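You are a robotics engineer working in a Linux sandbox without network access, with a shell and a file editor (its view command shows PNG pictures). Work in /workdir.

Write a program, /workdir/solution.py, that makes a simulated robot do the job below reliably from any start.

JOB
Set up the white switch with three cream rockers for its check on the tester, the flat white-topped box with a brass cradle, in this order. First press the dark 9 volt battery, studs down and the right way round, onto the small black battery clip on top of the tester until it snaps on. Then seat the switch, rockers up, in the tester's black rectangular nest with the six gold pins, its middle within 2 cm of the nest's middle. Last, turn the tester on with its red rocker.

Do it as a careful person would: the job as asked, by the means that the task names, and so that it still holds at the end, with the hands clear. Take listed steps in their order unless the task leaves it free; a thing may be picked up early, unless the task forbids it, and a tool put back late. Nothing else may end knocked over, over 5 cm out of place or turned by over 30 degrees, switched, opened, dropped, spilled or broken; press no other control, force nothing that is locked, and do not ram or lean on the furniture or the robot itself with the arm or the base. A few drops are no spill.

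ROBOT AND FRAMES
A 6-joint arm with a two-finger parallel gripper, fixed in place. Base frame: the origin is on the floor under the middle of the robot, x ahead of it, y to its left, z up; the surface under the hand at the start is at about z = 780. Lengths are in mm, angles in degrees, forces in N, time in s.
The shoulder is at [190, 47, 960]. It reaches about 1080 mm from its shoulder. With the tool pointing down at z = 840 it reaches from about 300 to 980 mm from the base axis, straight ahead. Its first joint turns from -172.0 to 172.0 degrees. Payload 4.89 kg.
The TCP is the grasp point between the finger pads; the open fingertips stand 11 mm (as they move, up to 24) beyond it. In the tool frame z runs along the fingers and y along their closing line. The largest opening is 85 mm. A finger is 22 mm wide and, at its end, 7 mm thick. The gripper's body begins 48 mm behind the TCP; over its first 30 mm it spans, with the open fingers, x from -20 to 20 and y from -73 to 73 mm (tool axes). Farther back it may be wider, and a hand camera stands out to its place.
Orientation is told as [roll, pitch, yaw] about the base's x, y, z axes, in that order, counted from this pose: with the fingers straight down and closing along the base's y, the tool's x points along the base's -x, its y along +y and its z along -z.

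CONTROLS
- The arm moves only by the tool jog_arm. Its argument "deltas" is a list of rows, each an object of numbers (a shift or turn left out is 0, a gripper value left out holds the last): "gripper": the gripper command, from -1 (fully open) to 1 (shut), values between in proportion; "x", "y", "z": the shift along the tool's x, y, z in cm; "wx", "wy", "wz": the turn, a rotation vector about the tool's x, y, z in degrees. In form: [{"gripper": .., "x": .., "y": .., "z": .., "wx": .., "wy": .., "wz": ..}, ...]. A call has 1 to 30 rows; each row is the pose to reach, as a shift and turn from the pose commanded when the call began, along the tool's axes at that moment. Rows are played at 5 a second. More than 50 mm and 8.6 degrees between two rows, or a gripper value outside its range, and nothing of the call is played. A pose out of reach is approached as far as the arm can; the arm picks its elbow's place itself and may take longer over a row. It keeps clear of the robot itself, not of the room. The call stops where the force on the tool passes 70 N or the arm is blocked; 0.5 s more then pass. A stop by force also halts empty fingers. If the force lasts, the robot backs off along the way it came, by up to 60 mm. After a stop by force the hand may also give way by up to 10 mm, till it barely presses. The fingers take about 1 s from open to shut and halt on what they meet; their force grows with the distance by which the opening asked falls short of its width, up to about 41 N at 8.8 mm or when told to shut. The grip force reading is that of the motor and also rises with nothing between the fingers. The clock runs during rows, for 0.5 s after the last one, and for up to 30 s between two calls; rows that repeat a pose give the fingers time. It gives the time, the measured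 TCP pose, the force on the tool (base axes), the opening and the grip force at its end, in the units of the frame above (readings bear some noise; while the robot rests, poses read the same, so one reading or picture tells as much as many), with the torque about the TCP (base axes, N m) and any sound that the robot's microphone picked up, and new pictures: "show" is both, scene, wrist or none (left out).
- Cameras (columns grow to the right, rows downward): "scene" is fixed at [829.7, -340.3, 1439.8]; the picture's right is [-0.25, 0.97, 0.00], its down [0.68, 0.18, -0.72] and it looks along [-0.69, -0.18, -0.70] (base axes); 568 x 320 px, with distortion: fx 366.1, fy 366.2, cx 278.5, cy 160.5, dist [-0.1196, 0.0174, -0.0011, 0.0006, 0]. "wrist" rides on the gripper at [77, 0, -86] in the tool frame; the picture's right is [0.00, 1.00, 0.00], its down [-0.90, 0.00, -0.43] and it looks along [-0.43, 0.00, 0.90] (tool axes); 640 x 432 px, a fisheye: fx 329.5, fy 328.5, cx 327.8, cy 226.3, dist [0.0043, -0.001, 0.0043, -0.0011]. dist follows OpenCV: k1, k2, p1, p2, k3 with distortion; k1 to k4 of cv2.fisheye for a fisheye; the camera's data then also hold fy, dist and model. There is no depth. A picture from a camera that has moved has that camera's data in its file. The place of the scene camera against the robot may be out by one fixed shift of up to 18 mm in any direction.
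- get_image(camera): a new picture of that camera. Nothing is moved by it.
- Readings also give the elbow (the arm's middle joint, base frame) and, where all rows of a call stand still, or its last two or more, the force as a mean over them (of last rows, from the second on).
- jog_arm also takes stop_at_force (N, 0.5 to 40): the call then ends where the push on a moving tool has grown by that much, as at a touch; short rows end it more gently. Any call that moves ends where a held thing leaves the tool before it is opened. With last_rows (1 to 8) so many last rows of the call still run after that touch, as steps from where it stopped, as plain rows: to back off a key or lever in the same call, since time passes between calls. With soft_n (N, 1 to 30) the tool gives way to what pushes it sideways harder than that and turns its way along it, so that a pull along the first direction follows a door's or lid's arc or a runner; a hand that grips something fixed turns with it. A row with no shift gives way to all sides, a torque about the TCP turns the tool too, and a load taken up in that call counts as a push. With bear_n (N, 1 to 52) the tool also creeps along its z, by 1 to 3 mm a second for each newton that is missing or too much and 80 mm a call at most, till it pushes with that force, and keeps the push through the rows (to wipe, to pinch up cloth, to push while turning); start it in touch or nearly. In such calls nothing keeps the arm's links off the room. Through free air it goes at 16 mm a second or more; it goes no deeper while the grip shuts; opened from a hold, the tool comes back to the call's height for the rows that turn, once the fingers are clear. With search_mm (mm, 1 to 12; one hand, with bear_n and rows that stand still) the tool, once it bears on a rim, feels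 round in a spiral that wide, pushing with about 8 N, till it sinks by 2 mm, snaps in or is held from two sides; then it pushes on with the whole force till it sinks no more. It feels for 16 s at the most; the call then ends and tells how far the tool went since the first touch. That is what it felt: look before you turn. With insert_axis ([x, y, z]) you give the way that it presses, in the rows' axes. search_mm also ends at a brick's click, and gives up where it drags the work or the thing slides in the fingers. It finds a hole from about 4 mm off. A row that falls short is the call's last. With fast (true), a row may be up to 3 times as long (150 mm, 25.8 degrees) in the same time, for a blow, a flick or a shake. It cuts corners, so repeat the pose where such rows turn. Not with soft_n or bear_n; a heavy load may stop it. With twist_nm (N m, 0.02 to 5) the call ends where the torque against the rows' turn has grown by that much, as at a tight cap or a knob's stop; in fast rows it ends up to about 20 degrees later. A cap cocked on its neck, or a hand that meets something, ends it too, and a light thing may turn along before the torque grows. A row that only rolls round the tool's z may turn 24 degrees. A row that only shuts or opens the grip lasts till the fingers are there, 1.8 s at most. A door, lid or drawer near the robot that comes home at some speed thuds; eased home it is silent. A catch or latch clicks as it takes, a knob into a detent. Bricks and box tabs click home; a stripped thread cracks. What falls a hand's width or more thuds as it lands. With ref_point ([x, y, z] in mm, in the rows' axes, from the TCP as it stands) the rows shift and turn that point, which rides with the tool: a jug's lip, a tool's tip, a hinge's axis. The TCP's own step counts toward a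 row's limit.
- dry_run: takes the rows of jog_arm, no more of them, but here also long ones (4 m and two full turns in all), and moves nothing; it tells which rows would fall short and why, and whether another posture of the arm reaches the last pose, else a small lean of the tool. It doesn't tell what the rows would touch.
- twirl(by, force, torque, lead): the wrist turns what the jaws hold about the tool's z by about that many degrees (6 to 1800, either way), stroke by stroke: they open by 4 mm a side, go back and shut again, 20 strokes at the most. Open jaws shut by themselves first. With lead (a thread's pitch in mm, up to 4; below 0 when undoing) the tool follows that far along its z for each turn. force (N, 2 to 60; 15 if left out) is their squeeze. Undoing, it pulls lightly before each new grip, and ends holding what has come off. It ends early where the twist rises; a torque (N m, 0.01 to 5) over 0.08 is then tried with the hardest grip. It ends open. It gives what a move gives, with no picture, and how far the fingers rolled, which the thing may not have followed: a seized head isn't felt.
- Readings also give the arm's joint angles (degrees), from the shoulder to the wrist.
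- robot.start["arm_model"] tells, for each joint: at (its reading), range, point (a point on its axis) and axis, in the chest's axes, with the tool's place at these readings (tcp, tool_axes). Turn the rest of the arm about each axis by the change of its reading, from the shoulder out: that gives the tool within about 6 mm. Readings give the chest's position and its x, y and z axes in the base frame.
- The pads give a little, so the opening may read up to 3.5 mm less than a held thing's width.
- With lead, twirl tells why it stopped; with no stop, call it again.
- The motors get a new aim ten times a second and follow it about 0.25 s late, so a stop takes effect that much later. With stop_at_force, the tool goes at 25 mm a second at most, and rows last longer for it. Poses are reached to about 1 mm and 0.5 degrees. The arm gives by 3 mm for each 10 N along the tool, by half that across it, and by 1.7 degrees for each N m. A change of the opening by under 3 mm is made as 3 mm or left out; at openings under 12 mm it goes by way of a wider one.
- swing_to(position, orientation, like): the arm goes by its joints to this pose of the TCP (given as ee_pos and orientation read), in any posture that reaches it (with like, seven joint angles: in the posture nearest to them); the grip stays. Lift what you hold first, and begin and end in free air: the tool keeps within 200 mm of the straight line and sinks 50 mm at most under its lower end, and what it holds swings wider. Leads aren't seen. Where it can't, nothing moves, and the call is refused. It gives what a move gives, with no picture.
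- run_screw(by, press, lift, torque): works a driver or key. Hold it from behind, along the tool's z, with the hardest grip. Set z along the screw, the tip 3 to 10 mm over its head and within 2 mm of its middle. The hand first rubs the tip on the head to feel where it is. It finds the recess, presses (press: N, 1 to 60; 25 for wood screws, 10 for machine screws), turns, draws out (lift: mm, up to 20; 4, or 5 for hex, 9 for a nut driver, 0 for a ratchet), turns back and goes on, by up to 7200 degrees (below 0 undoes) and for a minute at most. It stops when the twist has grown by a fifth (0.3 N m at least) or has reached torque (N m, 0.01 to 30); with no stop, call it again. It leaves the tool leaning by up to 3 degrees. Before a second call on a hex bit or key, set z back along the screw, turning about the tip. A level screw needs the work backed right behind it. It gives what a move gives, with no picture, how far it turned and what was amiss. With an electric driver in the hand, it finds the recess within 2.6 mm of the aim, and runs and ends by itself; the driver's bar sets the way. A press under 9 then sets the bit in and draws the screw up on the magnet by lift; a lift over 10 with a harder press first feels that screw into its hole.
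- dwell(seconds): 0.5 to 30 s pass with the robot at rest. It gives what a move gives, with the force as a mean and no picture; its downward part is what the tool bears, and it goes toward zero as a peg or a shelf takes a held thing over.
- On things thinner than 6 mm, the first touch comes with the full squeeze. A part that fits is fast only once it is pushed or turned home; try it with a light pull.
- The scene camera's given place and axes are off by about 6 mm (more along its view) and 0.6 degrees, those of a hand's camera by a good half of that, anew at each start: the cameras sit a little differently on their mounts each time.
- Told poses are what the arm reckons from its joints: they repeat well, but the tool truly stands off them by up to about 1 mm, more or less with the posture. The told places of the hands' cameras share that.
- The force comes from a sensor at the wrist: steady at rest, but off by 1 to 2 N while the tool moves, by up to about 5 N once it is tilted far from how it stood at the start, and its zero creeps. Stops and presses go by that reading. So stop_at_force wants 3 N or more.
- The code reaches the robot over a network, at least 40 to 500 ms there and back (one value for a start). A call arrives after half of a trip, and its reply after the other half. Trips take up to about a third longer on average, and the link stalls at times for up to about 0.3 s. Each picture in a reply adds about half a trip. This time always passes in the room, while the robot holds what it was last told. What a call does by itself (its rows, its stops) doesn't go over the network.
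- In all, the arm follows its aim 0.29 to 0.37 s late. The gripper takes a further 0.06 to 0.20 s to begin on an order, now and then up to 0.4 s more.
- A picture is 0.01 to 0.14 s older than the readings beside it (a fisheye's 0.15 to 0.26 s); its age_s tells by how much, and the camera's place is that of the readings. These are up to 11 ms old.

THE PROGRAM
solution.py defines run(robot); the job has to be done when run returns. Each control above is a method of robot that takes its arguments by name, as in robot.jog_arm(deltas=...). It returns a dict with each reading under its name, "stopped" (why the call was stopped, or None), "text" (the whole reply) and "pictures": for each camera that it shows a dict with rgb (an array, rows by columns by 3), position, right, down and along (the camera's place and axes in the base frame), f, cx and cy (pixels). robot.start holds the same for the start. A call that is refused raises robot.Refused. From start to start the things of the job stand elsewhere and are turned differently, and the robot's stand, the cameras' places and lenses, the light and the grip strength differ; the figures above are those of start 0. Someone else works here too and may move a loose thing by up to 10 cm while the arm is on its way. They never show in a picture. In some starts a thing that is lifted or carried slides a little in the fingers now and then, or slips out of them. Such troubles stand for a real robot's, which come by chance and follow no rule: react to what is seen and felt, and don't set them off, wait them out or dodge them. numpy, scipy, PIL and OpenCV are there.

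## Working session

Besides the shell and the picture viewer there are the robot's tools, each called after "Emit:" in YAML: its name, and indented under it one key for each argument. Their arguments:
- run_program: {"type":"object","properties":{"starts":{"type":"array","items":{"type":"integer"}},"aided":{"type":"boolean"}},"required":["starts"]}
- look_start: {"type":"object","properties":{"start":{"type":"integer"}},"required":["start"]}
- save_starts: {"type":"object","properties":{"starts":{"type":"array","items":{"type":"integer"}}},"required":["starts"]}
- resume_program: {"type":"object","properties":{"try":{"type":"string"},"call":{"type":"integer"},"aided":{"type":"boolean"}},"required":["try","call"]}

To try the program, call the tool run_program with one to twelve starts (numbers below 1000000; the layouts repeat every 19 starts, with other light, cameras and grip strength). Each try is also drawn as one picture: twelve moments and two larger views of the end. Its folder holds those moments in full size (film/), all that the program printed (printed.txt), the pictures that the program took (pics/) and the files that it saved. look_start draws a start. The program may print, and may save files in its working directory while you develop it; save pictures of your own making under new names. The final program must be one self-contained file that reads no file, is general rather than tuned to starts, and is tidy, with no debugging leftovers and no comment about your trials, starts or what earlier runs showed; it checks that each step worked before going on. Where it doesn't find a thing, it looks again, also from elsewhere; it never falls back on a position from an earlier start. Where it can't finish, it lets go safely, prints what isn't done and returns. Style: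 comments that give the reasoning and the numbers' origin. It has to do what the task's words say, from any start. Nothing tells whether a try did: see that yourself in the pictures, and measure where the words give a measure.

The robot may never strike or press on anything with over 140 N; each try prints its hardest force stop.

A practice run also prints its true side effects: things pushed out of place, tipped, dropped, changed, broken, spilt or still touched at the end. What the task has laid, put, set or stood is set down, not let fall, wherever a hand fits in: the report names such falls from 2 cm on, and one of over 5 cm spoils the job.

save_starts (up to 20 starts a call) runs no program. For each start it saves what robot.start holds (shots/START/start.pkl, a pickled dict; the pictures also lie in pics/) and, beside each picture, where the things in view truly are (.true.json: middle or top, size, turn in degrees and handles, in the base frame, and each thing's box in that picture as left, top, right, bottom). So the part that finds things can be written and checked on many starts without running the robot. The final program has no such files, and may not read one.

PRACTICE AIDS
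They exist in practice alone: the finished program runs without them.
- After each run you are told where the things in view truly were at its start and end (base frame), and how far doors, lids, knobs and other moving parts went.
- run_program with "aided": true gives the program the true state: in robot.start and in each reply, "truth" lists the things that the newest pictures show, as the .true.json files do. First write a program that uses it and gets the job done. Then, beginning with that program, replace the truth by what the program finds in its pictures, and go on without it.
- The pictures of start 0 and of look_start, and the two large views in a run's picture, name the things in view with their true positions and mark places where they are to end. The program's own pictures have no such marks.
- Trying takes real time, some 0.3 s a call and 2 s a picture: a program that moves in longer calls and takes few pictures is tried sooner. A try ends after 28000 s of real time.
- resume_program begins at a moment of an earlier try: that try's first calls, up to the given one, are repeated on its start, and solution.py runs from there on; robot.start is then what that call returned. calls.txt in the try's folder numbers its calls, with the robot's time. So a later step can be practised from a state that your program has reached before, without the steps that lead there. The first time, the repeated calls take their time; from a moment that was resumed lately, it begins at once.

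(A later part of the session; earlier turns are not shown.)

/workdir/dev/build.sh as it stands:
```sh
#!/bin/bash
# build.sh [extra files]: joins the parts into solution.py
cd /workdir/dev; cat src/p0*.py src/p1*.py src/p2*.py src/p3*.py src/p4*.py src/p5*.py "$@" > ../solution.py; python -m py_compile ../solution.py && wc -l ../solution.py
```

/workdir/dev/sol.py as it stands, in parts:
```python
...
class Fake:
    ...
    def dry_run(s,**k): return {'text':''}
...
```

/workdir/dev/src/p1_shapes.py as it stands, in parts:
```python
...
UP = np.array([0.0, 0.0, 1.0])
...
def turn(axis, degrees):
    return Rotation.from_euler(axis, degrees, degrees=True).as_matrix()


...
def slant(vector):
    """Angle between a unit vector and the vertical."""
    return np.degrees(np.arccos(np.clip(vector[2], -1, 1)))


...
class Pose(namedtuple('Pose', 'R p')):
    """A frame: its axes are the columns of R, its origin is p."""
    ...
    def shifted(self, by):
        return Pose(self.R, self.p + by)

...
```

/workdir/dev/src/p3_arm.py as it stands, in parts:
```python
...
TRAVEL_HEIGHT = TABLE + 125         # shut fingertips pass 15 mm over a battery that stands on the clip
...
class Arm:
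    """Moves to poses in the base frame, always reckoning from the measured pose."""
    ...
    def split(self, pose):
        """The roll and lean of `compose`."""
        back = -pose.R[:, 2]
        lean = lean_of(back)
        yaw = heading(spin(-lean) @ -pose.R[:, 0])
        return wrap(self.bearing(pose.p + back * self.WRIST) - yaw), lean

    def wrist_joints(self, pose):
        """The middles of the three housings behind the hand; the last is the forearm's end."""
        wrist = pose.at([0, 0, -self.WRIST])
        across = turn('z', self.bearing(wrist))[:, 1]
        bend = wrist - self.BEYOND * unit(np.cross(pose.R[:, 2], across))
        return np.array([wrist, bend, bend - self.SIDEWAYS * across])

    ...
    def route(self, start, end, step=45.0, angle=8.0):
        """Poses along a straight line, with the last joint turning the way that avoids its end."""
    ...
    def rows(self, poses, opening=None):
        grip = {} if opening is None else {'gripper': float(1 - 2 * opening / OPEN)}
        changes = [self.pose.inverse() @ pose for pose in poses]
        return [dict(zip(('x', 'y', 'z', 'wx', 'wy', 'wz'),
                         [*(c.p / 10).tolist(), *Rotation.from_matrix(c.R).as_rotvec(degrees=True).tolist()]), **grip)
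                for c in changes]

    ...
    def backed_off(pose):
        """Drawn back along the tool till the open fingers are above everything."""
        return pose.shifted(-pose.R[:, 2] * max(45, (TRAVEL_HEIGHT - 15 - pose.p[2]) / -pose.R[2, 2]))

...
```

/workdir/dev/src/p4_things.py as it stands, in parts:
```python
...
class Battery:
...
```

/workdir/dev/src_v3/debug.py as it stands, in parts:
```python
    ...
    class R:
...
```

```bash
cd /workdir/dev && cat src/p5_job.py
```

```text
# ---------------------------------------------------------------- the job

class Unfinished(Exception):
    """The job can't be carried on."""


Plan = namedtuple('Plan', 'grip goal height')       # height: of the thing's origin on its way
MOST_LEAN = 62.0                    # of the hand: beyond it, its body meets the bench before its fingers do
HALF_TURN = Pose(turn('z', 180), np.zeros(3))       # both things look the same after it
ANY_ATTITUDE = Rotation.random(700, random_state=0).as_matrix()     # one lies within about 12 degrees of any other


def yaws(attitude, step, period=360):
    return [turn('z', yaw) @ attitude for yaw in np.arange(0, period, step)]


def cheapest(options):
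    return sorted((option for option in options if np.isfinite(option[0])), key=lambda option: option[0])


class Job:
    def __init__(self, robot):
        self.robot, self.arm = robot, Arm(robot)
        self.battery, self.switch = Battery(), Switch()
        self.mount = np.zeros(6)
        self.home = self.arm.pose
        self.wide_views = [View(robot.start['pictures']['scene'], robot.start, np.zeros(6)),
                           View(robot.start['pictures']['wrist'], robot.start, self.mount)]
        self.close_views = []       # of the thing found last
        self.poses = {}             # shape: where it was last seen
        self.hold = None            # while something is in the hand
        self.hitches = 0            # grips that went wrong, so that another one is tried
        self.datum = None           # the tool's height with the shut fingertips on the tester's top

    @property
    def tester(self):
        return self.poses[TESTER]

    @property
    def contact(self):
        """'snap' once the battery has gone onto the clip, 'pop' if it has come off again."""
        return self.arm.last_heard('snap', 'pop')

    def others(self, shape):
        return [(other, pose) for other, pose in self.poses.items() if other is not shape]

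    # ------------------------------------------------------------ looking

    def look(self, camera='wrist'):
        reply = self.robot.get_image(camera=camera)
        self.arm.listen(reply)
        return View(reply['pictures'][camera], self.arm.reading, self.mount if camera == 'wrist' else np.zeros(6))

    def look_at(self, point, height, roll, ahead=0.0):
        """Looks from `height` over a point, which lies `ahead` toward the camera. Gives None where it can't."""
        point = np.asarray(point, float)
        outward = unit((point - self.arm.shoulder) * [1, 1, 0])
        # For a far point the wrist is kept nearer in; for one far back, nearer the front.
        leans = [angle * np.cross(UP, way) for angle in range(5, 46, 5)
                 for way in (-outward, np.cross(self.arm.forward(point), outward))]
        for lean in [np.zeros(3)] + leans:
            pose = self.arm.compose(point + spin(lean) @ UP * height, roll, lean)
            pose = pose.shifted(-ahead * pose.R[:, 0])
            pose = pose.shifted(UP * max(TRAVEL_HEIGHT - 15 + np.linalg.norm(lean) - pose.p[2], 0))
            if self.arm.reaches(pose) and self.arm.travel(pose, OPEN):
                return self.look()
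        return None

    def roll(self, limit=100):
        return float(np.clip(self.arm.split(self.arm.pose)[0], -limit, limit))

    def lookouts(self, near=None):
        """Batches of wide views: those at hand or one over `near`, then from places that fan out over the bench."""
        middle = self.tester.p if TESTER in self.poses else self.home.p
        points = [self.arm.shoulder + turn('z', heading(middle - self.arm.shoulder) + swing) @ X * out for swing, out
                  in ((0, 560), (-30, 560), (0, 760), (-25, 760), (30, 560), (25, 760), (-55, 620))]
        if near is None:
            yield self.wide_views
        for point in points if near is None else [near] + points:
            views = [self.look_at([*point[:2], TABLE], 300, 0, ahead=40), self.look('scene')]
            yield [view for view in views if view]

    def find_tester(self):
        """Finds the tester, and with it the hand camera's mounting error: several mm, where 1 mm counts."""
        middle = np.r_[self.arm.shoulder[:2], TABLE + TESTER_HEIGHT]
        for views in self.lookouts():
            found = survey(views[0], TESTER, yaws(np.eye(3), 10), middle, 950, 5.0)
            for score, guess in distinct(found, 150)[:2]:
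                # Twice, in case it was moved between the views.
                if score > 0.35 and (self.calibrate(guess) or self.calibrate(guess)):
                    return
        raise Unfinished('the tester was not found')

    def spot_tester(self, view, guess, reach, freedom):
        attitudes = [turn('z', guess.yaw + change) for change in range(-45, 46, 5)]
        found = survey(view, TESTER, attitudes, guess.p, reach, 3.0)
        if not found:
            return guess, 0.0
        return fit([view], TESTER, max(found, key=lambda item: item[0])[1], freedom, self.others(TESTER))

    def calibrate(self, guess):
        # Turning the hand shows the camera's shift, and changing the height tells that from its tilt.
        views, apparent = [], []
        for height, roll, aim in ((280, -110, 0), (130, -20, 0.5 * NEST), (200, 70, 0), (90, 140, 0.6 * CLIP)):
            view = self.look_at(guess.at(np.zeros(3) + aim), height, roll, ahead=30)
            pose, support = self.spot_tester(view, guess, 110, (50, 50, 10, 1, 1, 10)) if view else (None, 0)
            if support < 0.45:
                return False
            views.append(view)
            apparent.append(pose)
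            guess = Pose(turn('z', pose.yaw), np.r_[pose.p[:2], guess.p[2]])
        pose, support = fit(views, TESTER, guess, FLAT, spans=(9, 3, 2, 2), apparent=apparent)
        if support < 0.65 or min(fit([view], TESTER, pose, FLAT, spans=())[1] for view in views) < 0.5:
            self.mount[:] = 0
            return False
        self.poses[TESTER] = pose
        self.wide_views = self.wide_views[:1] + views[::2]
        return True

    def track_tester(self, view):
        """Follows the tester, which is loose, in a view; tells whether it was seen."""
        pose, support = fit([view], TESTER, self.tester, FLAT, self.others(TESTER))
        if support < 0.6:
            moved = self.spot_tester(view, self.tester, 130, FLAT)
            pose, support = max((pose, support), moved, key=lambda item: item[1])
        if support > 0.45:
            change = pose @ self.tester.inverse()
            for shape, other in self.others(TESTER):
                if other.p[2] > self.tester.p[2] and TESTER.distance(self.tester.local([other.p]))[0] < 32:
                    self.poses[shape] = change @ other      # what stands on it goes along
            self.poses[TESTER] = pose
        return support > 0.45

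    def look_at_tester(self, aim):
        for height in (130, 280):
            view = self.look_at(self.tester.at(aim), height, self.roll(160), ahead=20)
            if view and self.track_tester(view):
                return view
        raise Unfinished('the tester is out of sight')

    def backdrop(self, thing):
        """What to allow for in matching a thing on the tester: the things to discount, and the ground's colour.

        The battery is easily mixed up with the tester's dark parts; the switch hides them, and shows only against them.
        """
        return ((), GREY) if thing.white else (self.others(thing.shape), WHITE)

    def candidates(self, thing, view, middle, radius, rests):
        """Places in a view where a thing may rest, on the bench or on the tester."""
        found, close = [], radius < 300
        for attitude, height in rests:
            attitudes = yaws(attitude, thing.yaw_step if close else 15, 180 if abs(attitude[2, 2]) > 0.9 else 360)
            found += survey(view, thing.shape, attitudes, np.r_[middle[:2], TABLE + height], radius, 1.2,
                            self.others(thing.shape))
            if close and np.linalg.norm((middle - self.tester.p)[:2]) < radius + 130:
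                for level in (0, 15):       # on its top, or on the nest or in the cradle
                    above = survey(view, thing.shape, attitudes, np.r_[middle[:2], self.tester.p[2] + level + height],
                                   radius, 1.2, *self.backdrop(thing))
                    found += [item for item in above if (np.abs(self.tester.local(item[1].p)[:2]) < [125, 85]).all()]
        return found

    def tumbled(self, thing, views, place):
        """Guesses for a thing that leans on something near a place, at any angle and at an unknown height."""
        shape, backdrop = thing.shape, self.backdrop(thing)
        cell = np.abs(shape.corners).max() / 22
        found = [match(views[0], shape, [R], place, 12 * cell, cell, *backdrop)[0] for R in ANY_ATTITUDE]
        guesses = []
        for _, guess in best_first(found)[:20]:
            pose, support = fit(views[:1], shape, guess, (10, 10, 3, 15, 15, 15), self.others(shape), (8, 5, 3, 2))
            ray = unit(pose.p - views[0].camera().p)
            score, pose = best_first([match(views[1], shape, [pose.R], pose.p + ray * depth, 3, cell, *backdrop)[0]
                                      for depth in range(-44, 45, 4)])[0]
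            guesses.append((score + support, pose))
        return [pose for _, pose in best_first(guesses)[:8]]

    def is_possible(self, shape, pose):
        """Whether a pose keeps a thing out of the bench and the tester, give or take 5 mm."""
        points = pose.at(shape.corners)
        return min(points[:, 2].min() - TABLE, TESTER.distance(self.tester.local(points)).min()) > -5

    def judge(self, thing, views, guesses):
        """Fits guesses to two views; gives the best pose that really is the thing, or None."""
        shape, others, fits = thing.shape, self.others(thing.shape), []
        for guess in guesses:
            turned = [turn('z', change) @ guess.R for change in range(-12, 13, 3)]
            pose = match(views[0], shape, turned, guess.p, 3, 0.8, ground=GREY if thing.white else WOOD)[0][1]
            pose = fit(views[:1], shape, pose, FLAT, others, spans=(4, 2.5))[0]
            level, support = fit(views, shape, pose, (30, 30, 30, 0, 0, 30), others, spans=(12, 6, 3, 2))
            # Most things rest on a face, and a free tilt always fits a little better, so it has to earn its place.
            fits.append((support + 0.12 * (np.abs(level.R[2]).max() > 0.9999), support, level))
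            for start in (pose, level):
                tilted, support = fit(views, shape, start, LOOSE, others, spans=(12, 6, 3, 2))
                fits.append((support, support, tilted))
        for _, support, pose in best_first(fits)[:5]:
            pose = thing.confirm(views, pose) if support > 0.58 else None
            if pose and self.is_possible(shape, pose):
                for attitude, height in thing.rests:        # on the bench, its height is known
                    if abs(pose.R[2] @ attitude[2]) > 0.9999 and abs(pose.p[2] - TABLE - height) < 3.5:
                        return fit(views, shape, Pose(pose.R, np.r_[pose.p[:2], TABLE + height]), FLAT, others)[0]
                return pose
        return None

    def inspect(self, thing, place, last):
        """Seeks a thing within 130 mm of a place, and measures it from two sides. `last` is where the hand left it."""
        roll, nearby = self.roll(), last is not None and np.linalg.norm((place - last.p)[:2]) < 250
        first = self.look_at([*place[:2], TABLE + 20], 190, roll)
        if first is None:
            return None
        if np.linalg.norm((place - self.tester.p)[:2]) < 220:
            self.track_tester(first)

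        def clusters():
            if nearby and fit([first], thing.shape, last, (5, 5, 2, 2, 2, 5), self.others(thing.shape))[1] > 0.5:
                yield [last]
            found = self.candidates(thing, first, place, 130, thing.rests)
            for score, best in distinct(found, 40)[:3]:
                if score > 0.25:
                    yield [pose for _, pose in best_first(found) if np.linalg.norm((pose.p - best.p)[:2]) < 40][:6]

        for guesses in clusters():
            second = self.look_at(guesses[0].p, 100, roll - np.copysign(80, roll))
            pose = second and self.judge(thing, [first, second], guesses)
            if second and not pose and nearby:
                pose = self.judge(thing, [first, second], self.tumbled(thing, [first, second], guesses[0].p))
            if pose:
                self.close_views = [first, second]
                return pose
        return None

    def places(self, thing, last):
        """Where to seek a thing, in order: where it was left or lost, then wherever wide views suggest."""
        if last is not None:
            yield last.p
            if np.linalg.norm((last.p - self.tester.p)[:2]) < 220:
                yield self.tester.p
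        for views in self.lookouts(last and last.p):
            rests = thing.rests[:1] if views is self.wide_views else thing.rests
            found = [item for view in views for item in self.candidates(thing, view, self.arm.shoulder, 1000, rests)]
            # Clutter matches small, distant images well too, so places near the tester go first.
            found = [(score - np.linalg.norm(pose.p - self.tester.p) / 2000, pose)
                     for score, pose in found if score > 0.45]
            yield from (pose.p for _, pose in distinct(found, 90)[:3])

    def find(self, thing):
        last = self.poses.pop(thing.shape, None)
        for place in self.places(thing, last):
            pose = self.inspect(thing, place, last)
            if pose:
                # Of an upright thing's two ways round, the one nearer to how it was left is the likelier.
                turned = last is not None and pose.R[2, 2] > 0.9 and pose.R[:, 0] @ last.R[:, 0] < 0
                self.poses[thing.shape] = pose @ HALF_TURN if turned else pose
                return
        raise Unfinished(f'the {thing.name} was not found')

    def free_spots(self, near, room):
        """Some places near by, on bare wood with this much room round them and at an easy reach."""
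        view = self.look_at([*near[:2], TABLE], 280, self.roll(), ahead=30)
        if view is None:
            return []
        self.wide_views.append(view)
        sheet = Sheet(view, [*near[:2], TABLE], 260, 3.0, level=True)
        points = sheet.points()
        wood = self.seen_free(points.reshape(-1, 3)).reshape(points.shape[:2]).astype(np.uint8)
        clear = cv2.distanceTransform(np.pad(wood, 1), cv2.DIST_L2, 5)[1:-1:5, 1:-1:5].ravel() * sheet.cell
        points = points[::5, ::5].reshape(-1, 3)
        clear = np.minimum(clear, TESTER.distance(self.tester.local(points)))
        out = np.linalg.norm((points - self.arm.shoulder)[:, :2], axis=1)
        merit = np.minimum(clear, 2 * room) - np.linalg.norm((points - near)[:, :2], axis=1) / 2
        good = np.flatnonzero((clear > room) & (out > 430) & (out < 820))
< truncated lines 272-349 >
... for number, (attitude, height) in enumerate(thing.rightings + thing.layovers):
            goals = [Pose(R, spot + UP * height) for spot in spots for R in yaws(attitude, 45)]
            goals = [goal for goal in goals if np.abs(goal.at(corners) - pose.at(corners)).max() > 25]
            if number >= len(thing.rightings):
                goals = [goal for _, goal in cheapest(
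                    (min(self.awkwardness(thing, goal @ grip.pose, grip.width) for grip in righting), goal)
                    for goal in goals)[:8]]
            plan = self.plan(thing, goals)
            if plan:
                return plan
        return None

    def plan_shove(self, thing):
        """For a thing that no grip can take: a stroke of the shut fingers through its top 10 mm."""
        pose, options = self.poses[thing.shape], []
        outline = pose.at(thing.shape.samples)
        top = outline[outline[:, 2] > outline[:, 2].max() - 10]
        middle = np.r_[top[:, :2].mean(0), top[:, 2].min() + fingertip(0)]
        for R, side in itertools.product(yaws(TOOL_DOWN, 15), (-1, 1)):
            way = side * R[:, 1]
            contact = np.min((top - middle) @ way) - 7      # a fingertip's thickness
            stroke = [Pose(R, middle + way * (contact + along)) for along in range(-12, 29, 10)]
            # Best is a push that tips it the right way up, and takes it away from the other things.
            merit = min(self.clearance(thing.shape, outline + 25 * way), 20) / 5 - 4 * way @ pose.R[:, 2]
            options.append((max(self.awkwardness(thing, tool, 0) for tool in stroke) - merit, stroke))
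        options = cheapest(options)
        if not options:
            raise Unfinished(f'the {thing.name} lies where the hand cannot get at it')
        return options[3 * self.hitches % len(options)][1]

    # ------------------------------------------------------------ handling

    def holds(self):
        """Whether the thing is still in the grip that it was taken with; the pads give by up to 3.5 mm."""
        return self.hold is not None and abs(self.arm.opening - self.hold.grip.width) < 5

    def pick(self, thing, grip):
        """Takes a thing, after a last look that it is still there; tells whether it is held."""
        pose = self.poses[thing.shape]
        back = self.arm.backed_off(pose @ grip.pose)
        if not self.arm.travel(back, OPEN):
            return False
        now, support = fit([self.look()], thing.shape, pose, (3, 3, 0, 0, 0, 3), self.others(thing.shape), axes=back.R)
        if support > 0.4 and np.linalg.norm(now.p - pose.p) < 4:
            tool = now @ grip.pose
            self.arm.grip(grip.width + SPREAD)
            if self.arm.go(tool, step=5, rest=1, stop_at_force=5):
                error = self.arm.pose.local(tool.p) * [1, 0, 1]     # along y the fingers centre it
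                self.arm.grip(0)
                self.hold = Hold(grip, grip.pose.inverse().shifted(error), self.look())
                if self.holds():
                    return True
                self.release()
            self.arm.go(back, step=15)
        return False

    def shove(self, stroke):
        if self.arm.travel(self.arm.backed_off(stroke[0]), 0) and self.arm.go(stroke[0], step=5, stop_at_force=4):
            self.arm.go(stroke[-1], step=4, stop_at_force=5)
        self.rise()

    def release(self):
        """Opens just enough, and draws the fingers back clear."""
        self.arm.grip(min(max(self.hold.grip.leave, self.arm.opening + SPREAD), OPEN))
        self.hold = None
        self.arm.go(self.arm.backed_off(self.arm.pose), step=12)

    def put_down(self):
        """Lowers whatever is still between the fingers onto what is under it."""
        if self.hold is not None:
            self.arm.jog([{}] * 5)          # time for empty fingers to shut
            if self.arm.opening > 4:
                tool = self.arm.pose
                self.arm.go(tool.shifted(UP * (TABLE + 20 - tool.p[2])), step=3, stop_at_force=4)
                self.release()
            self.hold = None

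    def carry(self, goal, height):
        """Lifts the held thing to a height and takes it over a goal; tells whether it is still held."""
        lifted, arrived = (pose.shifted(UP * (height - pose.p[2])) @ self.hold.pose.inverse()
                           for pose in (self.arm.pose @ self.hold.pose, goal))
        return self.arm.go(lifted, step=20) and self.holds() and self.arm.go(arrived, step=30, rest=2) and self.holds()

    def land(self, place, rims):
        """Lowers the held thing, feeling its way off so many rims. Gives how far over `place` the tool then stands."""
        touched = self.arm.feel_down(place, 10)
        for _ in range(rims):
            if touched and self.holds() and self.arm.pose.p[2] > place.p[2] + 3:
                self.arm.jog([{}] * 3, bear_n=6, search_mm=3)
        return self.arm.pose.p[2] - place.p[2] if touched and self.holds() else np.inf

    def set_down(self, thing, goal, on_tester):
        """Brings the held thing down into its goal, and tells whether it got there.

        On the way it looks how the thing has slid in the fingers, and where the tester is now.
        """
        seat, held, seen = self.tester.inverse() @ goal, self.hold.pose, not on_tester
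        for _ in range(9):
            view = self.look()
            held = thing.in_hand(self.hold, view, self.others(thing.shape)) or held
            self.poses[thing.shape] = view.tool @ held
            if on_tester:
                seen = self.track_tester(view) or seen
                goal = self.tester @ seat
            place = goal @ held.inverse()
            hover, off = place.shifted(UP * thing.hover), (view.tool @ held).p - goal.p
            if not seen:
                self.arm.go(self.arm.pose.shifted(UP * max(120 - off[2], 0)), rest=2)
            elif np.linalg.norm(off[:2]) > 12 and on_tester:
                # The tester was moved: go over it at a height that clears all on it.
                high = UP * (thing.sink + 55)
                if self.arm.go(self.arm.pose.shifted(UP * max(high[2] - off[2], 0))):
                    self.arm.go(place.shifted(high), step=30, rest=2)
            elif off[2] > thing.hover + 6:
                self.arm.go(hover, step=5, rest=2, stop_at_force=4)
            elif self.arm.go(hover, step=5, rest=1) and self.arm.settle(hover):
                if self.land(place, thing.rims * on_tester) < (4 if on_tester else 8):
                    self.poses[thing.shape] = goal
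                    return True
                self.arm.go(self.arm.pose.shifted(UP * thing.hover), step=10, rest=2)   # it may have slid
            if not self.holds():
                break
        return False

    def move(self, thing, seats):
        """One try at bringing a thing to one of its seats on the tester, or to where that can be done.

        Tells whether the hand set it into a seat.
        """
        start = self.poses[thing.shape]
        direct = self.plan(thing, [self.tester @ seat for seat in seats], most_lean=30)
        plan = direct or self.plan_layover(thing)
        if plan is None:
            self.shove(self.plan_shove(thing))
        if plan is None or not self.pick(thing, plan.grip):
            self.hitches += 1
            return False
        _, goal, height = plan
        done = landed = self.carry(goal, height) and self.set_down(thing, goal, on_tester=direct is not None)
        if not done and self.holds():
            self.hitches += 1               # back to where it stood, for a fresh look and another grip
            landed = self.carry(start, height) and self.set_down(thing, start, on_tester=False)
        if landed:
            self.release()
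        else:
            self.poses[thing.shape] = self.arm.pose @ self.hold.pose
            self.put_down()
        return done and direct is not None

    def sits_in(self, thing, seat, sideways, upward):
        """Whether a thing was seen in its seat, either way round."""
        off = (self.tester @ seat).inverse() @ self.poses[thing.shape]
        return (np.linalg.norm(off.p[:2]) < sideways and abs(off.p[2]) < upward
                and slant(off.R[:, 2]) < 4 and abs(wrap(off.yaw, 180)) < 5)

    def touch(self, point, yaw):
        """Sets the shut fingertips on a point, with the tool at this yaw or half a turn from it."""
        poses = [Pose(turn('z', yaw + half) @ TOOL_DOWN, point + UP * fingertip(0)) for half in (0, 180)]
        roll = self.roll(180)
        pose = min(poses, key=lambda p: abs(self.arm.split(p)[0] - roll) + 1000 * (abs(self.arm.split(p)[0]) > 160))
        above, before = pose.shifted(UP * max(20, TRAVEL_HEIGHT - pose.p[2])), self.tester
        if not (self.arm.travel(above, 0) and self.track_tester(self.look())
                and np.linalg.norm(before.at(CLIP) - self.tester.at(CLIP)) < 4):
            return False
        pose = self.tester @ before.inverse() @ pose
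        return self.arm.feel_down(pose, 6) and abs(self.arm.pose.p[2] - pose.p[2]) < 7

    def rise(self):
        tool = self.arm.pose
        self.arm.go(tool.shifted(UP * max(35, TRAVEL_HEIGHT - tool.p[2])), step=25)

    # ------------------------------------------------------------ the three steps

    def feel_top(self):
        """Takes the datum for the battery's height by touch: pictures are not true to the 0.3 mm that count."""
        for _ in range(3):
            if self.touch(self.tester.at(BARE_TOP), self.tester.yaw):
                self.datum = self.arm.bear(5)
                self.rise()
                return
            self.rise()
            self.look_at_tester(BARE_TOP)
        raise Unfinished('the top of the tester could not be felt')

    def press_battery(self, misfits):
        """Presses the battery that stands on the clip. Gives 'on', 'wrong' (way round) or 'missed'.

        Its studs can't be seen, but can be felt: its top stands 50.6 mm over the tester's with like
        studs meeting, 49.8 mm the right way round, and 48.7 mm once snapped on. `misfits` gathers the
        heights at which it didn't go on, since a comparison is surer than one height alone.
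        """
        result = 'missed'
        if self.touch(self.poses[BATTERY].at([0, 0, BATTERY_TOP]), self.tester.yaw):
            height = self.arm.bear(5) - self.datum
            if height < max([50.25] + [misfit - 0.3 for misfit in misfits]) or len(misfits) >= 4:
                for force in (10, 17, 25, 35, 48):          # push fits take up to 45 N
                    if self.contact != 'snap':
                        self.arm.bear(force)
                height = self.arm.bear(5) - self.datum
            result = 'on' if self.contact == 'snap' or height < 49.0 else 'wrong'
            misfits.append(height)
        self.rise()
        return result

    def fit_battery(self):
        if self.datum is None:
            self.feel_top()
        battery, seat = self.battery, Pose(np.eye(3), CLIP + UP * (49.8 - BATTERY_TOP))
        seats, misfits, placed = [seat, seat @ HALF_TURN], [], False
        self.find(self.switch)      # it may be in the fingers' way
        self.find(battery)
        for _ in range(20):
            # Once it has snapped it is never pulled at again: the tester would come along.
            if self.contact == 'snap' or (placed and self.sits_in(battery, seat, 1.8, 4)):
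                result = self.press_battery(misfits)
                if result == 'on':
                    return
                if result == 'missed':
                    self.look_at_tester(CLIP)
                    self.find(battery)
                    continue
                seats = [seat @ HALF_TURN if self.tester.R[:, 0] @ self.poses[BATTERY].R[:, 0] > 0 else seat]
            placed = self.move(battery, seats)
            self.find(battery)
        raise Unfinished('the battery would not snap on')

    def seat_switch(self):
        seat = Pose(np.eye(3), NEST + UP * SWITCH_HEIGHT)
        self.hitches = 0
        self.find(self.switch)
        for _ in range(14):
            # If it fell into the nest, it is taken up again and set down.
            placed = self.move(self.switch, [seat, seat @ HALF_TURN])
            self.find(self.switch)
            if placed and self.sits_in(self.switch, seat, 4, 4):
                return
        raise Unfinished('the switch would not go into the nest')

    def lamp_is_lit(self):
        """Dark, the READY lamp is 0.55 times as bright as the white round it; lit, 0.9 times."""
        view = self.look_at_tester(READY_LAMP)
        rings = [[READY_LAMP + turn('z', angle) @ X * radius for angle in range(0, 360, 20)] for radius in (1, 7)]
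        lamp, white = (view.colours(self.tester.at(ring)).sum(1) for ring in rings)
        return len(lamp) > 0 and len(white) > 0 and np.median(lamp) > 0.72 * np.median(white)

    def switch_on(self):
        """Presses the rocker's raised end, harder and harder till it clicks."""
        clicked = functools.partial(self.arm.last_heard, 'click', since=len(self.arm.sounds))
        for _ in range(4):
            # With the fingers' width across the rocker, they miss the cradle's wall.
            pressed = clicked() or self.touch(self.tester.at(ROCKER_ON_END), self.tester.yaw + 90)
            for force in (5, 9, 14, 21, 30, 42):            # a switch takes up to 40 N
                if pressed and not clicked():
                    self.arm.bear(force)
            self.rise()
            if self.lamp_is_lit() and pressed:
                return
        raise Unfinished('the READY lamp stays dark')

    def withdraw(self):
        self.put_down()
        self.rise()
        self.look_at(self.tester.p if TESTER in self.poses else [*self.home.p[:2], TABLE], 220, self.roll(160))


def attempt(action):
    """Tells whether an action came to its end. No trouble may end the program with the hand on something."""
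    try:
        action()
        return True
    except Exception as trouble:
        print('Trouble:', trouble)
        return False


def run(robot):
    job = Job(robot)
    steps = [('find the tester', job.find_tester), ('snap the battery onto the clip', job.fit_battery),
             ('seat the switch in the nest', job.seat_switch), ('turn the tester on', job.switch_on)]
    done = setbacks = 0
    while done < len(steps) and setbacks < 3:
        name, step = steps[done]
        if attempt(step):
            print('Done:', name)
            done += 1
        else:
            setbacks += 1
            attempt(job.withdraw)       # the next go begins with an empty hand and fresh looks
        if done > 1 and job.contact == 'pop':
            print('Trouble: the battery has come off; the steps are taken again in their order')
            done, setbacks = 1, setbacks + 1
    attempt(job.withdraw)
    if done < len(steps):
        print('Not done:', '; '.join(name for name, _ in steps[done:]))
```

```bash
cd /workdir/dev && sed -n 268,352p src/p5_job.py; cat src/debug.py; cat show.sh; cat ed.py
```

```text
        clear = np.minimum(clear, TESTER.distance(self.tester.local(points)))
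        out = np.linalg.norm((points - self.arm.shoulder)[:, :2], axis=1)
        merit = np.minimum(clear, 2 * room) - np.linalg.norm((points - near)[:, :2], axis=1) / 2
        good = np.flatnonzero((clear > room) & (out > 430) & (out < 820))
        return [pose.p for _, pose in distinct([(merit[k], Pose(np.eye(3), points[k])) for k in good], 60)[:3]]

    def seen_free(self, points):
        """Whether bare bench has shown through each point, so that no clutter stands there."""
        return np.any([view.wood[view.index(points)] for view in self.wide_views + self.close_views], axis=0)

    # ------------------------------------------------------------ planning

    def clearance(self, shape, points):
        """How far points stay from the other things."""
        return min(other.distance(pose.local(points)).min() for other, pose in self.others(shape))

    def awkwardness(self, thing, tool, width):
        """A cost for a pose of the hand round a thing; infinite where it can't be taken."""
        lean = slant(-tool.R[:, 2])
        if lean > MOST_LEAN:
            return np.inf
        fingers, body = (tool.at(points) for points in hand_points(width + SPREAD))
        fingers = np.vstack([fingers, tool.at(hand_points(width)[0])])
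        body = np.vstack([body, self.arm.wrist_joints(tool) - UP * 60])
        if (fingers[:, 2].min() < TABLE + 1.8 or body[:, 2].min() < TABLE + 20
                or abs(self.arm.split(tool)[0]) > self.arm.ROLL_LIMIT
                or not (self.arm.reaches(tool) and self.arm.reaches(self.arm.backed_off(tool)))):
            return np.inf
        room = min(self.clearance(thing.shape, fingers), self.clearance(thing.shape, body) - 12)
        if room < 0.8:
            return np.inf
        # The bench's clutter isn't modelled, so what comes low is better kept where it was seen to be bare.
        depths = np.r_[(fingers[:, 2] < TABLE + 18) / 40, np.maximum(TABLE + 100 - body[:, 2], 0) / 400 * (lean > 30)]
        doubt = depths[depths > 0] @ ~self.seen_free(np.vstack([fingers, body])[depths > 0])
        return 0.4 * max(4 - room, 0) + lean / 20 + doubt

    def carrying_height(self, thing, pose, grip, goal):
        """The lowest height at which thing and hand pass everything, even after a slide: a slip falls less far."""
        hand, outline = np.vstack(hand_points(grip.width)), thing.shape.samples[::5]
        lowest = max(pose.p[2], goal.p[2]) + 15
        if goal.p[2] > self.tester.p[2] and np.linalg.norm(goal.p - pose.p) > 20:
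            # The tester may be moved meanwhile, so the way to it leads over the top of all that it bears.
            top = max(place.at(other.corners)[:, 2].max() for other, place in self.others(thing.shape))
            lowest = max(lowest, top + 5 + goal.p[2] - goal.at(outline)[:, 2].min())
        for height in lowest + np.arange(0, 95, 6):
            ends = [p.shifted(UP * (height - p.p[2])) @ grip.pose for p in (pose, goal)]
            for tool in [ends[0], *self.arm.route(*ends, step=15, angle=12)]:
                body = (tool @ grip.pose.inverse()).at(outline)
                points = np.vstack([tool.at(hand), body, body - UP * thing.sink])
                if self.clearance(thing.shape, points) < 3 or points[:, 2].min() < TABLE + 3:
                    break
            else:
                return height
        return None

    def plan(self, thing, goals, most_lean=MOST_LEAN):
        """The easiest grip that takes a thing to one of the goals, or None."""
        pose, options = self.poses[thing.shape], []
        # The goals differ only by turns about the vertical.
        grips = [grip for grip in thing.grips if goals and slant(-goals[0].R @ grip.pose.R[:, 2]) <= most_lean]
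        picks = [(grip.cost + self.awkwardness(thing, pose @ grip.pose, grip.width), grip) for grip in grips]
        for (cost, grip), goal in itertools.product(cheapest(picks)[:80], goals):
            turning = abs(self.arm.split(goal @ grip.pose)[0] - self.arm.split(pose @ grip.pose)[0]) / 200
            options.append((cost + turning + self.awkwardness(thing, goal @ grip.pose, grip.width), grip, goal))
        options = cheapest(options)
        options = options[min(3 * self.hitches, len(options) // 2):]
        for _, grip, goal in options[:12] + options[12::max(len(options) // 30, 1)]:
            height = self.carrying_height(thing, pose, grip, goal)
            if height is not None:
                above = [p.shifted(UP * (height - p.p[2])) for p in (pose, goal)]
                path = [p @ grip.pose for p in (pose, *above, goal)]
                if self.arm.can_follow([self.arm.backed_off(path[0]), *path, self.arm.backed_off(path[-1])]):
                    return Plan(grip, goal, height)
        return None

    def plan_layover(self, thing):
        """For a thing that has fallen awkwardly: to bare bench, the right way up or else easier to right."""
        pose, corners = self.poses[thing.shape], thing.shape.corners
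        spots = self.free_spots(pose.p, np.abs(corners).max() + 20)
        righting = [grip for grip in thing.grips
                    if any(slant(-R @ grip.pose.R[:, 2]) <= MOST_LEAN for R, _ in thing.rightings)]
        for number, (attitude, height) in enumerate(thing.rightings + thing.layovers):
            goals = [Pose(R, spot + UP * height) for spot in spots for R in yaws(attitude, 45)]
            goals = [goal for goal in goals if np.abs(goal.at(corners) - pose.at(corners)).max() > 25]
            if number >= len(thing.rightings):


# ======== DEBUG (dev only)
import pickle as _pk, time as _time, traceback as _tb
np.set_printoptions(precision=1, suppress=True, linewidth=200)
_out = open('dbg.txt', 'w'); _S = dict(job=None, K={}, n=0, depth=0); _views = []; _vf = open('views.pkl', 'wb')
_N = {BATTERY: '9 volt battery', SWITCH: 'white triple switch', TESTER: 'continuity tester'}
def _P(*a): print('%5.1f' % _S['job'].arm.reading['clock'], ' ' * _S['depth'], *a, file=_out, flush=True)
def _f(x):
    if isinstance(x, Pose): return f'<{x.p} y{x.yaw:.1f} t{slant(x.R[:, 2]):.1f}>'
    if isinstance(x, Plan): return f'Plan(w{x.grip.width} tcp{x.grip.pose.p} a{x.grip.pose.R[:,2]} goal{_f(x.goal)} h{x.height:.0f})'
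    if isinstance(x, (Battery, Switch)): return x.name
    if isinstance(x, View): return f'view{getattr(x, "n", "")}'
    if isinstance(x, Hold): return ''
    if isinstance(x, Grip): return f'grip{x.width}'
    if isinstance(x, (tuple, list)): return '(' + ','.join(_f(y) for y in x[:3]) + ')'
    if isinstance(x, float): return '%.2f' % x
    return str(x)
def _truth(shape):
    t = _S['K'].get(_N[shape])
    return '' if t is None else f"TRUE {t['centre']} y{t['yaw']} t{t['tilt']} {t['foot_top_z']}"
def _wrap(cls, name, extra=None):
    old = getattr(cls, name)
    def new(self, *a, **k):
        _S['depth'] += 1; t = _time.process_time()
        try: r = old(self, *a, **k)
        finally: _S['depth'] -= 1
        _P(name, *[_f(x) for x in a if not isinstance(x, list)], '->', _f(r), extra(self, a, r) if extra else '', '[%.1fs]' % (_time.process_time() - t) if _time.process_time() - t > 1.5 else '')
        return r
    setattr(cls, name, new)
_oi = Job.__init__
def _init(self, robot):
    _S['job'] = self; _oi(self, robot)
    for t in robot.start.get('truth', []): _S['K'][t['name']] = t
    og = robot.get_image
    class R:
        Refused = robot.Refused; start = robot.start
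        def __getattr__(s, n): return getattr(robot, n)
        def get_image(s, **k):
            r = og(**k)
            for t in r.get('truth', []): _S['K'][t['name']] = t
            return r
    self.robot = R()
Job.__init__ = _init
_ol = Job.look
def _look(self, camera='wrist'):
    v = _ol(self, camera); v.n = len(_views)
    _views.append(dict(pic={**v.lens, 'rgb': cv2.imencode('.png', v.rgb)[1]}, reading={k: self.arm.reading[k] for k in ('ee_pos', 'orientation', 'gripper_width', 'clock')}, mount=v.mount,
                       poses={_N[s]: (p.R, p.p) for s, p in self.poses.items()}, truth={n: _S['K'].get(n) for n in _N.values()}))
    _pk.dump(_views[-1], _vf); _vf.flush(); _views[-1] = None
    return v
Job.look = _look
_oj = Arm.jog
def _jog(self, rows, **o):
    r = _oj(self, rows, **o); d = self.reading
    if d['stopped'] or d.get('heard') or 'out of reach' in d['text'] or 'bear_n' in o:
        _P('   jog', o, d['ee_pos'], 'F', d.get('mean force', d['wrist_force']), 'w', d['gripper_width'], 'HEARD ' + str(d['heard']) if d.get('heard') else '', (d['stopped'] or '')[:60], 'SHORT' if 'out of reach' in d['text'] else '')
    return r
Arm.jog = _jog
_wrap(Job, 'calibrate', lambda s, a, r: f"{np.round(s.mount, 2).tolist()} {_f(s.poses.get(TESTER))} {_truth(TESTER)}")
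_wrap(Job, 'find', lambda s, a, r: _f(s.poses[a[0].shape]) + _truth(a[0].shape))
_wrap(Job, 'inspect', lambda s, a, r: f'v{len(_views) - 1}')
_wrap(Job, 'track_tester', lambda s, a, r: _f(s.tester))
for _c in (Battery, Switch): _wrap(_c, 'in_hand', lambda s, a, r: f"moved {_f(a[0].pose.inverse() @ r)} world {_f(a[1].tool @ r)} {_truth(s.shape)}" if r else _truth(s.shape))
_ofp = follow_pattern
def follow_pattern(*a):
    r = _ofp(*a); _P('  pattern %.2f' % r[1]); return r
_wrap(Job, 'pick', lambda s, a, r: f"w{s.arm.opening} f{s.arm.reading['finger_force']}")
for _n in ('plan', 'free_spots', 'set_down', 'land', 'plan_shove', 'carry', 'lamp_is_lit', 'tumbled', 'move', 'feel_top', 'press_battery', 'touch', 'switch_on', 'sits_in', 'put_down'): _wrap(Job, _n)
_of = fit
_oj2 = Job.judge
def _judge(self, thing, views, guesses):
    global fit
    sup = []
    def f2(v, *a, **k):
        r = _of(v, *a, **k)
        if len(v) > 1: sup.append(round(float(r[1]), 2))
        return r
    fit = f2
    try: r = _oj2(self, thing, views, guesses)
    finally: fit = _of
    _P('  judge', [max(sup[k:k + 3]) for k in range(0, len(sup), 3)], _f(r)); return r
Job.judge = _judge
def attempt(action):
    try: action(); return True
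    except Exception as t: _P(_tb.format_exc()); print('Trouble:', t); return False
_run = run
def run(robot):
    try: (globals().get('experiment') or _run)(robot)
    except Exception: _P(_tb.format_exc()); raise

#!/bin/bash
# show.sh RUN: the notable lines of each start's log
for d in /workdir/runs/$1_start*; do echo "== $(basename $d) $(tail -1 $d/printed.txt) t=$(tail -1 $d/dbg.txt | cut -c1-6)"; grep "Traceback\|Error\|left the\|-> None v\|in_hand.*-> None\|pick.*False\|set_down.*False\|track_tester.*False\|touch.*False\|sits_in.*False\|lamp.*False\|missed\|calibrate.*False\|plan_shove\|free_spots\|INJECT\|SHORT" $d/dbg.txt | sed -e 's/; the comm.*//' -e 's/  */ /g' | cut -c1-${2:-150}; done
def edit(p, pairs):
    p='/workdir/dev/src/'+p; s=open(p).read()
    for a,b in pairs:
        assert s.count(a)==1, (p,a,s.count(a))
        s=s.replace(a,b)
    open(p,'w').write(s)
def between(p,a,b,new):
    p='/workdir/dev/src/'+p; s=open(p).read()
    i=s.index(a); j=s.index(b,i) if b else len(s); open(p,'w').write(s[:i]+new+s[j:])
```

```bash
cd /workdir && ls; ls -d */ | head; ls tries 2>/dev/null | tail -20
```

```text
__pycache__
dev
pics
runs
shots
solution.py
start0
__pycache__/
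dev/
pics/
runs/
shots/
start0/
```

```bash
cd /workdir/runs && ls | tail -8; grep -n "pick\|plan \|free_spots\|left the" 032_start119/dbg.txt | cut -c1-220 | head -60; grep -n dry_run 032_start119/calls.txt | wc -l; sed -n 1,5p 032_start119/calls.txt | cut -c1-200
```

```text
026_start30
028_start0
028_start30
032_start119
032_start145
032_start162
032_start163
032_start30
14:108.4   plan battery -> Plan(w26.0 tcp[ 0.   0.  11.9] a[ 0.  0. -1.] goal<[ 285.4 -490.8  844. ] y-69.0 t0.0> h873)  
15:121.3   pick battery grip26.0 -> True w26.4 f28.9 
16:123.3       jog {} [199.6, -530.2, 884.8] F [-0.4, 0.0, 0.0] w 0.0  stopped in row 4: the held thing left the tool; the commande 
24:141.2   plan battery -> None  
25:146.4   free_spots [ 181.4 -498.2  788.5] 41.80 -> ([ 160.4 -444.2  780. ],[ 100.4 -489.2  780. ],[ 115.4 -579.2  780. ])  
26:146.4   plan battery -> None  [3.4s]
27:146.4   plan battery -> Plan(w46.5 tcp[ 0.  14.6  0. ] a[-0. -1. -0.] goal<[ 160.4 -444.2  788.5] y-135.0 t90.0> h822)  
28:177.3   pick battery grip46.5 -> True w46.4 f28.7 
29:180.6       jog {} [160.2, -444.1, 836.1] F [-0.58, 0.68, -0.83] w 32.4  stopped in row 4: the held thing left the tool; the commande 
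36:197.7   plan battery -> None  
37:202.0   free_spots [ 165.7 -436.   788.5] 41.80 -> ([ 159.7 -442.   780. ],[ 144.7 -502.   780. ],[  99.7 -457.   780. ])  
38:202.0   plan battery -> Plan(w26.0 tcp[-0.  20.8  8.5] a[ 0.  -0.8 -0.6] goal<[ 144.7 -502.   804.7] y-135.0 t0.0> h838)  
39:202.0   pick battery grip26.0 -> False w85.2 f0.0 
44:210.6   plan battery -> None  
45:214.7   free_spots [ 165.8 -436.2  788.5] 41.80 -> ([ 159.8 -442.2  780. ],[ 144.8 -502.2  780. ],[  99.8 -457.2  780. ])  
46:214.7   plan battery -> Plan(w26.0 tcp[-0.  20.8  8.5] a[ 0.  -0.8 -0.6] goal<[ 144.8 -502.2  804.7] y180.0 t0.0> h838)  
47:214.7   pick battery grip26.0 -> False w85.2 f0.1 
52:223.2   plan battery -> None  
53:227.3   free_spots [ 165.7 -435.9  788.5] 41.80 -> ([ 159.7 -441.9  780. ],[ 144.7 -501.9  780. ],[  99.7 -456.9  780. ])  
54:227.3   plan battery -> Plan(w26.0 tcp[-0.  20.8  8.5] a[ 0.  -0.8 -0.6] goal<[ 159.7 -441.9  804.7] y135.0 t0.0> h838)  
55:227.3   pick battery grip26.0 -> False w85.2 f0.1 
60:244.0   plan battery -> None  
61:249.2   free_spots [ 165.7 -436.3  788.5] 41.80 -> ([ 159.7 -442.3  780. ],[ 144.7 -502.3  780. ],[  99.7 -457.3  780. ])  
62:249.2   plan battery -> Plan(w26.0 tcp[-0.  20.8  8.5] a[ 0.  -0.8 -0.6] goal<[ 159.7 -442.3  804.7] y-135.0 t0.0> h838)  
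63:249.2   pick battery grip26.0 -> False w85.2 f0.1 
68:257.6   plan battery -> None  
69:261.7   free_spots [ 165.6 -436.1  788.5] 41.80 -> ([ 159.6 -442.1  780. ],[ 144.6 -502.1  780. ],[  99.6 -457.1  780. ])  
70:261.7   plan battery -> Plan(w26.0 tcp[-0.  20.8  8.5] a[ 0.  -0.8 -0.6] goal<[ 144.6 -502.1  804.7] y-45.0 t0.0> h838)  
71:261.7   pick battery grip26.0 -> False w85.2 f0.2 
76:280.6   plan battery -> None  
77:285.9   free_spots [ 165.8 -436.5  788.5] 41.80 -> ([ 159.8 -442.5  780. ],[ 144.8 -502.5  780. ],[  99.8 -457.5  780. ])  
78:285.9   plan battery -> None  [2.4s]
79:285.9   plan battery -> Plan(w26.0 tcp[ 0.  17.4 -6. ] a[ 0. -1. -0.] goal<[ 159.8 -442.5  788.5] y-45.0 t90.0> h822)  
80:315.5   pick battery grip26.0 -> True w26.0 f28.8 
91:340.9   plan battery -> None  
92:344.9   free_spots [ 159.9 -443.2  788.5] 41.80 -> ([ 153.9 -449.2  780. ],[ 168.9 -509.2  780. ],[  93.9 -434.2  780. ])  
93:344.9   plan battery -> Plan(w26.0 tcp[ 0.  20.8 14.5] a[ 0.  -0.8 -0.6] goal<[ 168.9 -509.2  804.7] y-135.0 t0.0> h838)  
94:361.2   pick battery grip26.0 -> True w26.0 f28.7 
106:396.2   plan battery -> Plan(w26.0 tcp[ 0.   0.  17.4] a[ 0.  0. -1.] goal<[ 284.7 -490.   844. ] y110.9 t0.0> h873)  
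107:411.2   pick battery grip26.0 -> True w26.0 f28.6 
132:457.1   plan switch -> Plan(w58.0 tcp[ 0.  26.   2.6] a[ 0.  0. -1.] goal<[ 371.7 -624.5  839.5] y-69.3 t0.0> h894)  
133:471.6   pick switch grip58.0 -> True w57.6 f28.4 
134:474.2       jog {} [299.0, -761.9, 896.3] F [0.0, 0.7, -0.3] w 39.2  stopped in row 5: the held thing left the tool; the commande 
141:502.2   plan switch -> Plan(w58.0 tcp[  0.  -26.    2.6] a[ 0.  0. -1.] goal<[ 371.7 -624.5  839.5] y-69.3 t0.0> h894)  
142:518.3   pick switch grip58.0 -> True w57.6 f28.1 
172
1 7.3 s dry_run
2 7.5 s dry_run
3 9.5 s jog_arm
4 12.8 s jog_arm
5 13.0 s get_image
```

```bash
cd /workdir/runs && awk '$2>195 && $2<207' 032_start119/calls.txt | head -40; ls 032_start119; cat 032_start119/printed.txt | cut -c1-300 | head
```

```text
121 197.7 s jog_arm
122 197.9 s get_image
123 199.9 s dry_run
124 202.0 s jog_arm
125 202.2 s get_image
126 203.0 s dry_run
127 203.3 s dry_run
128 203.5 s dry_run
129 203.8 s dry_run
130 205.4 s jog_arm
131 205.7 s get_image
132 206.1 s dry_run
calls.txt
dbg.txt
film
film.png
pics
printed.txt
solution.py
views.pkl
Done: find the tester
Done: snap the battery onto the clip
Done: seat the switch in the nest
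Done: turn the tester on
```

```bash
cd /workdir/runs && sed -n 30,44p 032_start119/dbg.txt | cut -c1-250; cd ../dev; ls; cat e5.py
```

```text
180.6   carry <[ 160.4 -444.2  788.5] y-135.0 t90.0> 821.50 -> False  
182.5   put_down -> None  
182.5  move battery -> False  [6.8s]
197.7      judge [0.41, 0.66, 0.4, 0.22, 0.17, 0.16, 0.64] <[ 165.7 -436.   788.5] y-158.8 t90.0>
197.7   inspect battery [ 160.  -444.2  821.3] <[ 160.  -444.2  821.3] y-135.0 t89.8> -> <[ 165.7 -436.   788.5] y-158.8 t90.0> v17 [9.6s]
197.7  find battery -> None <[ 165.7 -436.   788.5] y-158.8 t90.0>TRUE [166.0, -437.0, 789.0] y-160.0 t90 [780.0, 797.0] [9.6s]
197.7   plan battery -> None  
202.0   free_spots [ 165.7 -436.   788.5] 41.80 -> ([ 159.7 -442.   780. ],[ 144.7 -502.   780. ],[  99.7 -457.   780. ])  
202.0   plan battery -> Plan(w26.0 tcp[-0.  20.8  8.5] a[ 0.  -0.8 -0.6] goal<[ 144.7 -502.   804.7] y-135.0 t0.0> h838)  
202.0   pick battery grip26.0 -> False w85.2 f0.0 
202.0  move battery -> False  
210.6      judge [0.68, 0.59] <[ 165.8 -436.2  788.5] y-159.6 t90.0>
210.6   inspect battery [ 165.7 -436.   788.5] <[ 165.7 -436.   788.5] y-158.8 t90.0> -> <[ 165.8 -436.2  788.5] y-159.6 t90.0> v20 
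210.6  find battery -> None <[ 165.8 -436.2  788.5] y-159.6 t90.0>TRUE [166.0, -437.0, 789.0] y-160.0 t90 [780.0, 797.0] 
210.6   plan battery -> None  
a.png
aided1.py
b.png
base.py
build.sh
c.png
cam.py
clean_v4.py
e1.py
e2.py
e3.py
e4.py
e5.py
e6.py
ed.py
m0.npy
m_scene0.png
m_scene1.png
m_wrist0.png
m_wrist1.png
mont.py
mount19.npy
mount20.npy
mount21.npy
mount22.npy
mount23.npy
mount24.npy
mount25.npy
mount26.npy
mount27.npy
mount28.npy
mountb19.npy
mountb20.npy
mountb21.npy
mountb22.npy
mountb23.npy
mountb24.npy
mountb25.npy
mountb26.npy
mountb27.npy
mountb28.npy
moved.py
pv.py
show.sh
sol.py
src
src_v1
src_v2
src_v3
t1.py
t2.py
t3.py
t4.py
t5.py
t6.py
tile.py
u1.py
u2.py
u3.py
w1.py
w2.py
w3.py
w4.py
w5.py
x1.py
x2.py
x3.py
x4.py
x5.py
x6.py
y1.py
y2.py
y3.py
y4.py
y5.pkl
y5.py
y6.py
z1.py
z2.py
z3.py
z3a.txt
z3b.txt


_oc = Job.carry
_left = [1]
def _carry(self, goal, height):
    if _left and self.hold.grip.width > 50:
        _left.pop()
        b = self.poses[BATTERY]
        lifted = (self.arm.pose @ self.hold.pose); lifted = lifted.shifted(UP * (height - lifted.p[2])) @ self.hold.pose.inverse()
        if not (self.arm.go(lifted, step=20) and self.holds()): _left.append(1); return False
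        d = self.tester.R[:, 0]
        for pt in (np.r_[(b.p + 90 * d)[:2], height], np.r_[(b.p + 90 * d)[:2], 878], np.r_[(b.p - 60 * d)[:2], 878]):
            if not (self.arm.go(Pose(goal.R, pt) @ self.hold.pose.inverse(), step=25) and self.holds()): return False
        _P('INJECT knock')
    return _oc(self, goal, height)
Job.carry = _carry
```

```bash
cd /workdir/dev && cp -r src src_v4 && cat > e7.py <<'EOF'


def run(robot):
    arm = Arm(robot)
    print('pose', arm.pose.p, arm.split(arm.pose), robot.start['joint angles'])
    b = Battery()
    for sign in (1, -1):
      pose = Pose(turn('z', -158.8) @ turn('x', 90 * sign), np.array([165.7, -436., 788.5]))
      for g in b.grips:
        if g.width == 26 and np.linalg.norm(g.pose.p - [0, 20.8, 8.5]) < 0.3:
            tool = pose @ g.pose
            if tool.R[2, 2] > -0.3 or abs(arm.split(tool)[0]) > 168: continue
            back = arm.backed_off(tool)
            start = arm.pose
            height = max(min(start.p[2], back.p[2]), TRAVEL_HEIGHT + 2 * max(slant(-p.R[:, 2]) for p in (start, back)) / 3)
            over = back.shifted(UP * (height - back.p[2]))
            print('back', back.p, arm.split(back), arm.wrist_joints(back), height)
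            for poses in ([back], [over], [over, back], [back, tool]):
                path = [p for a, c in zip([arm.pose] + poses, poses) for p in arm.route(a, c, 400, 60)]
                try: print(len(path), robot.dry_run(deltas=arm.rows(path))['text'][:500])
                except robot.Refused as e: print('REF', e)
EOF
./build.sh e7.py
```

```text
1491 ../solution.py
```

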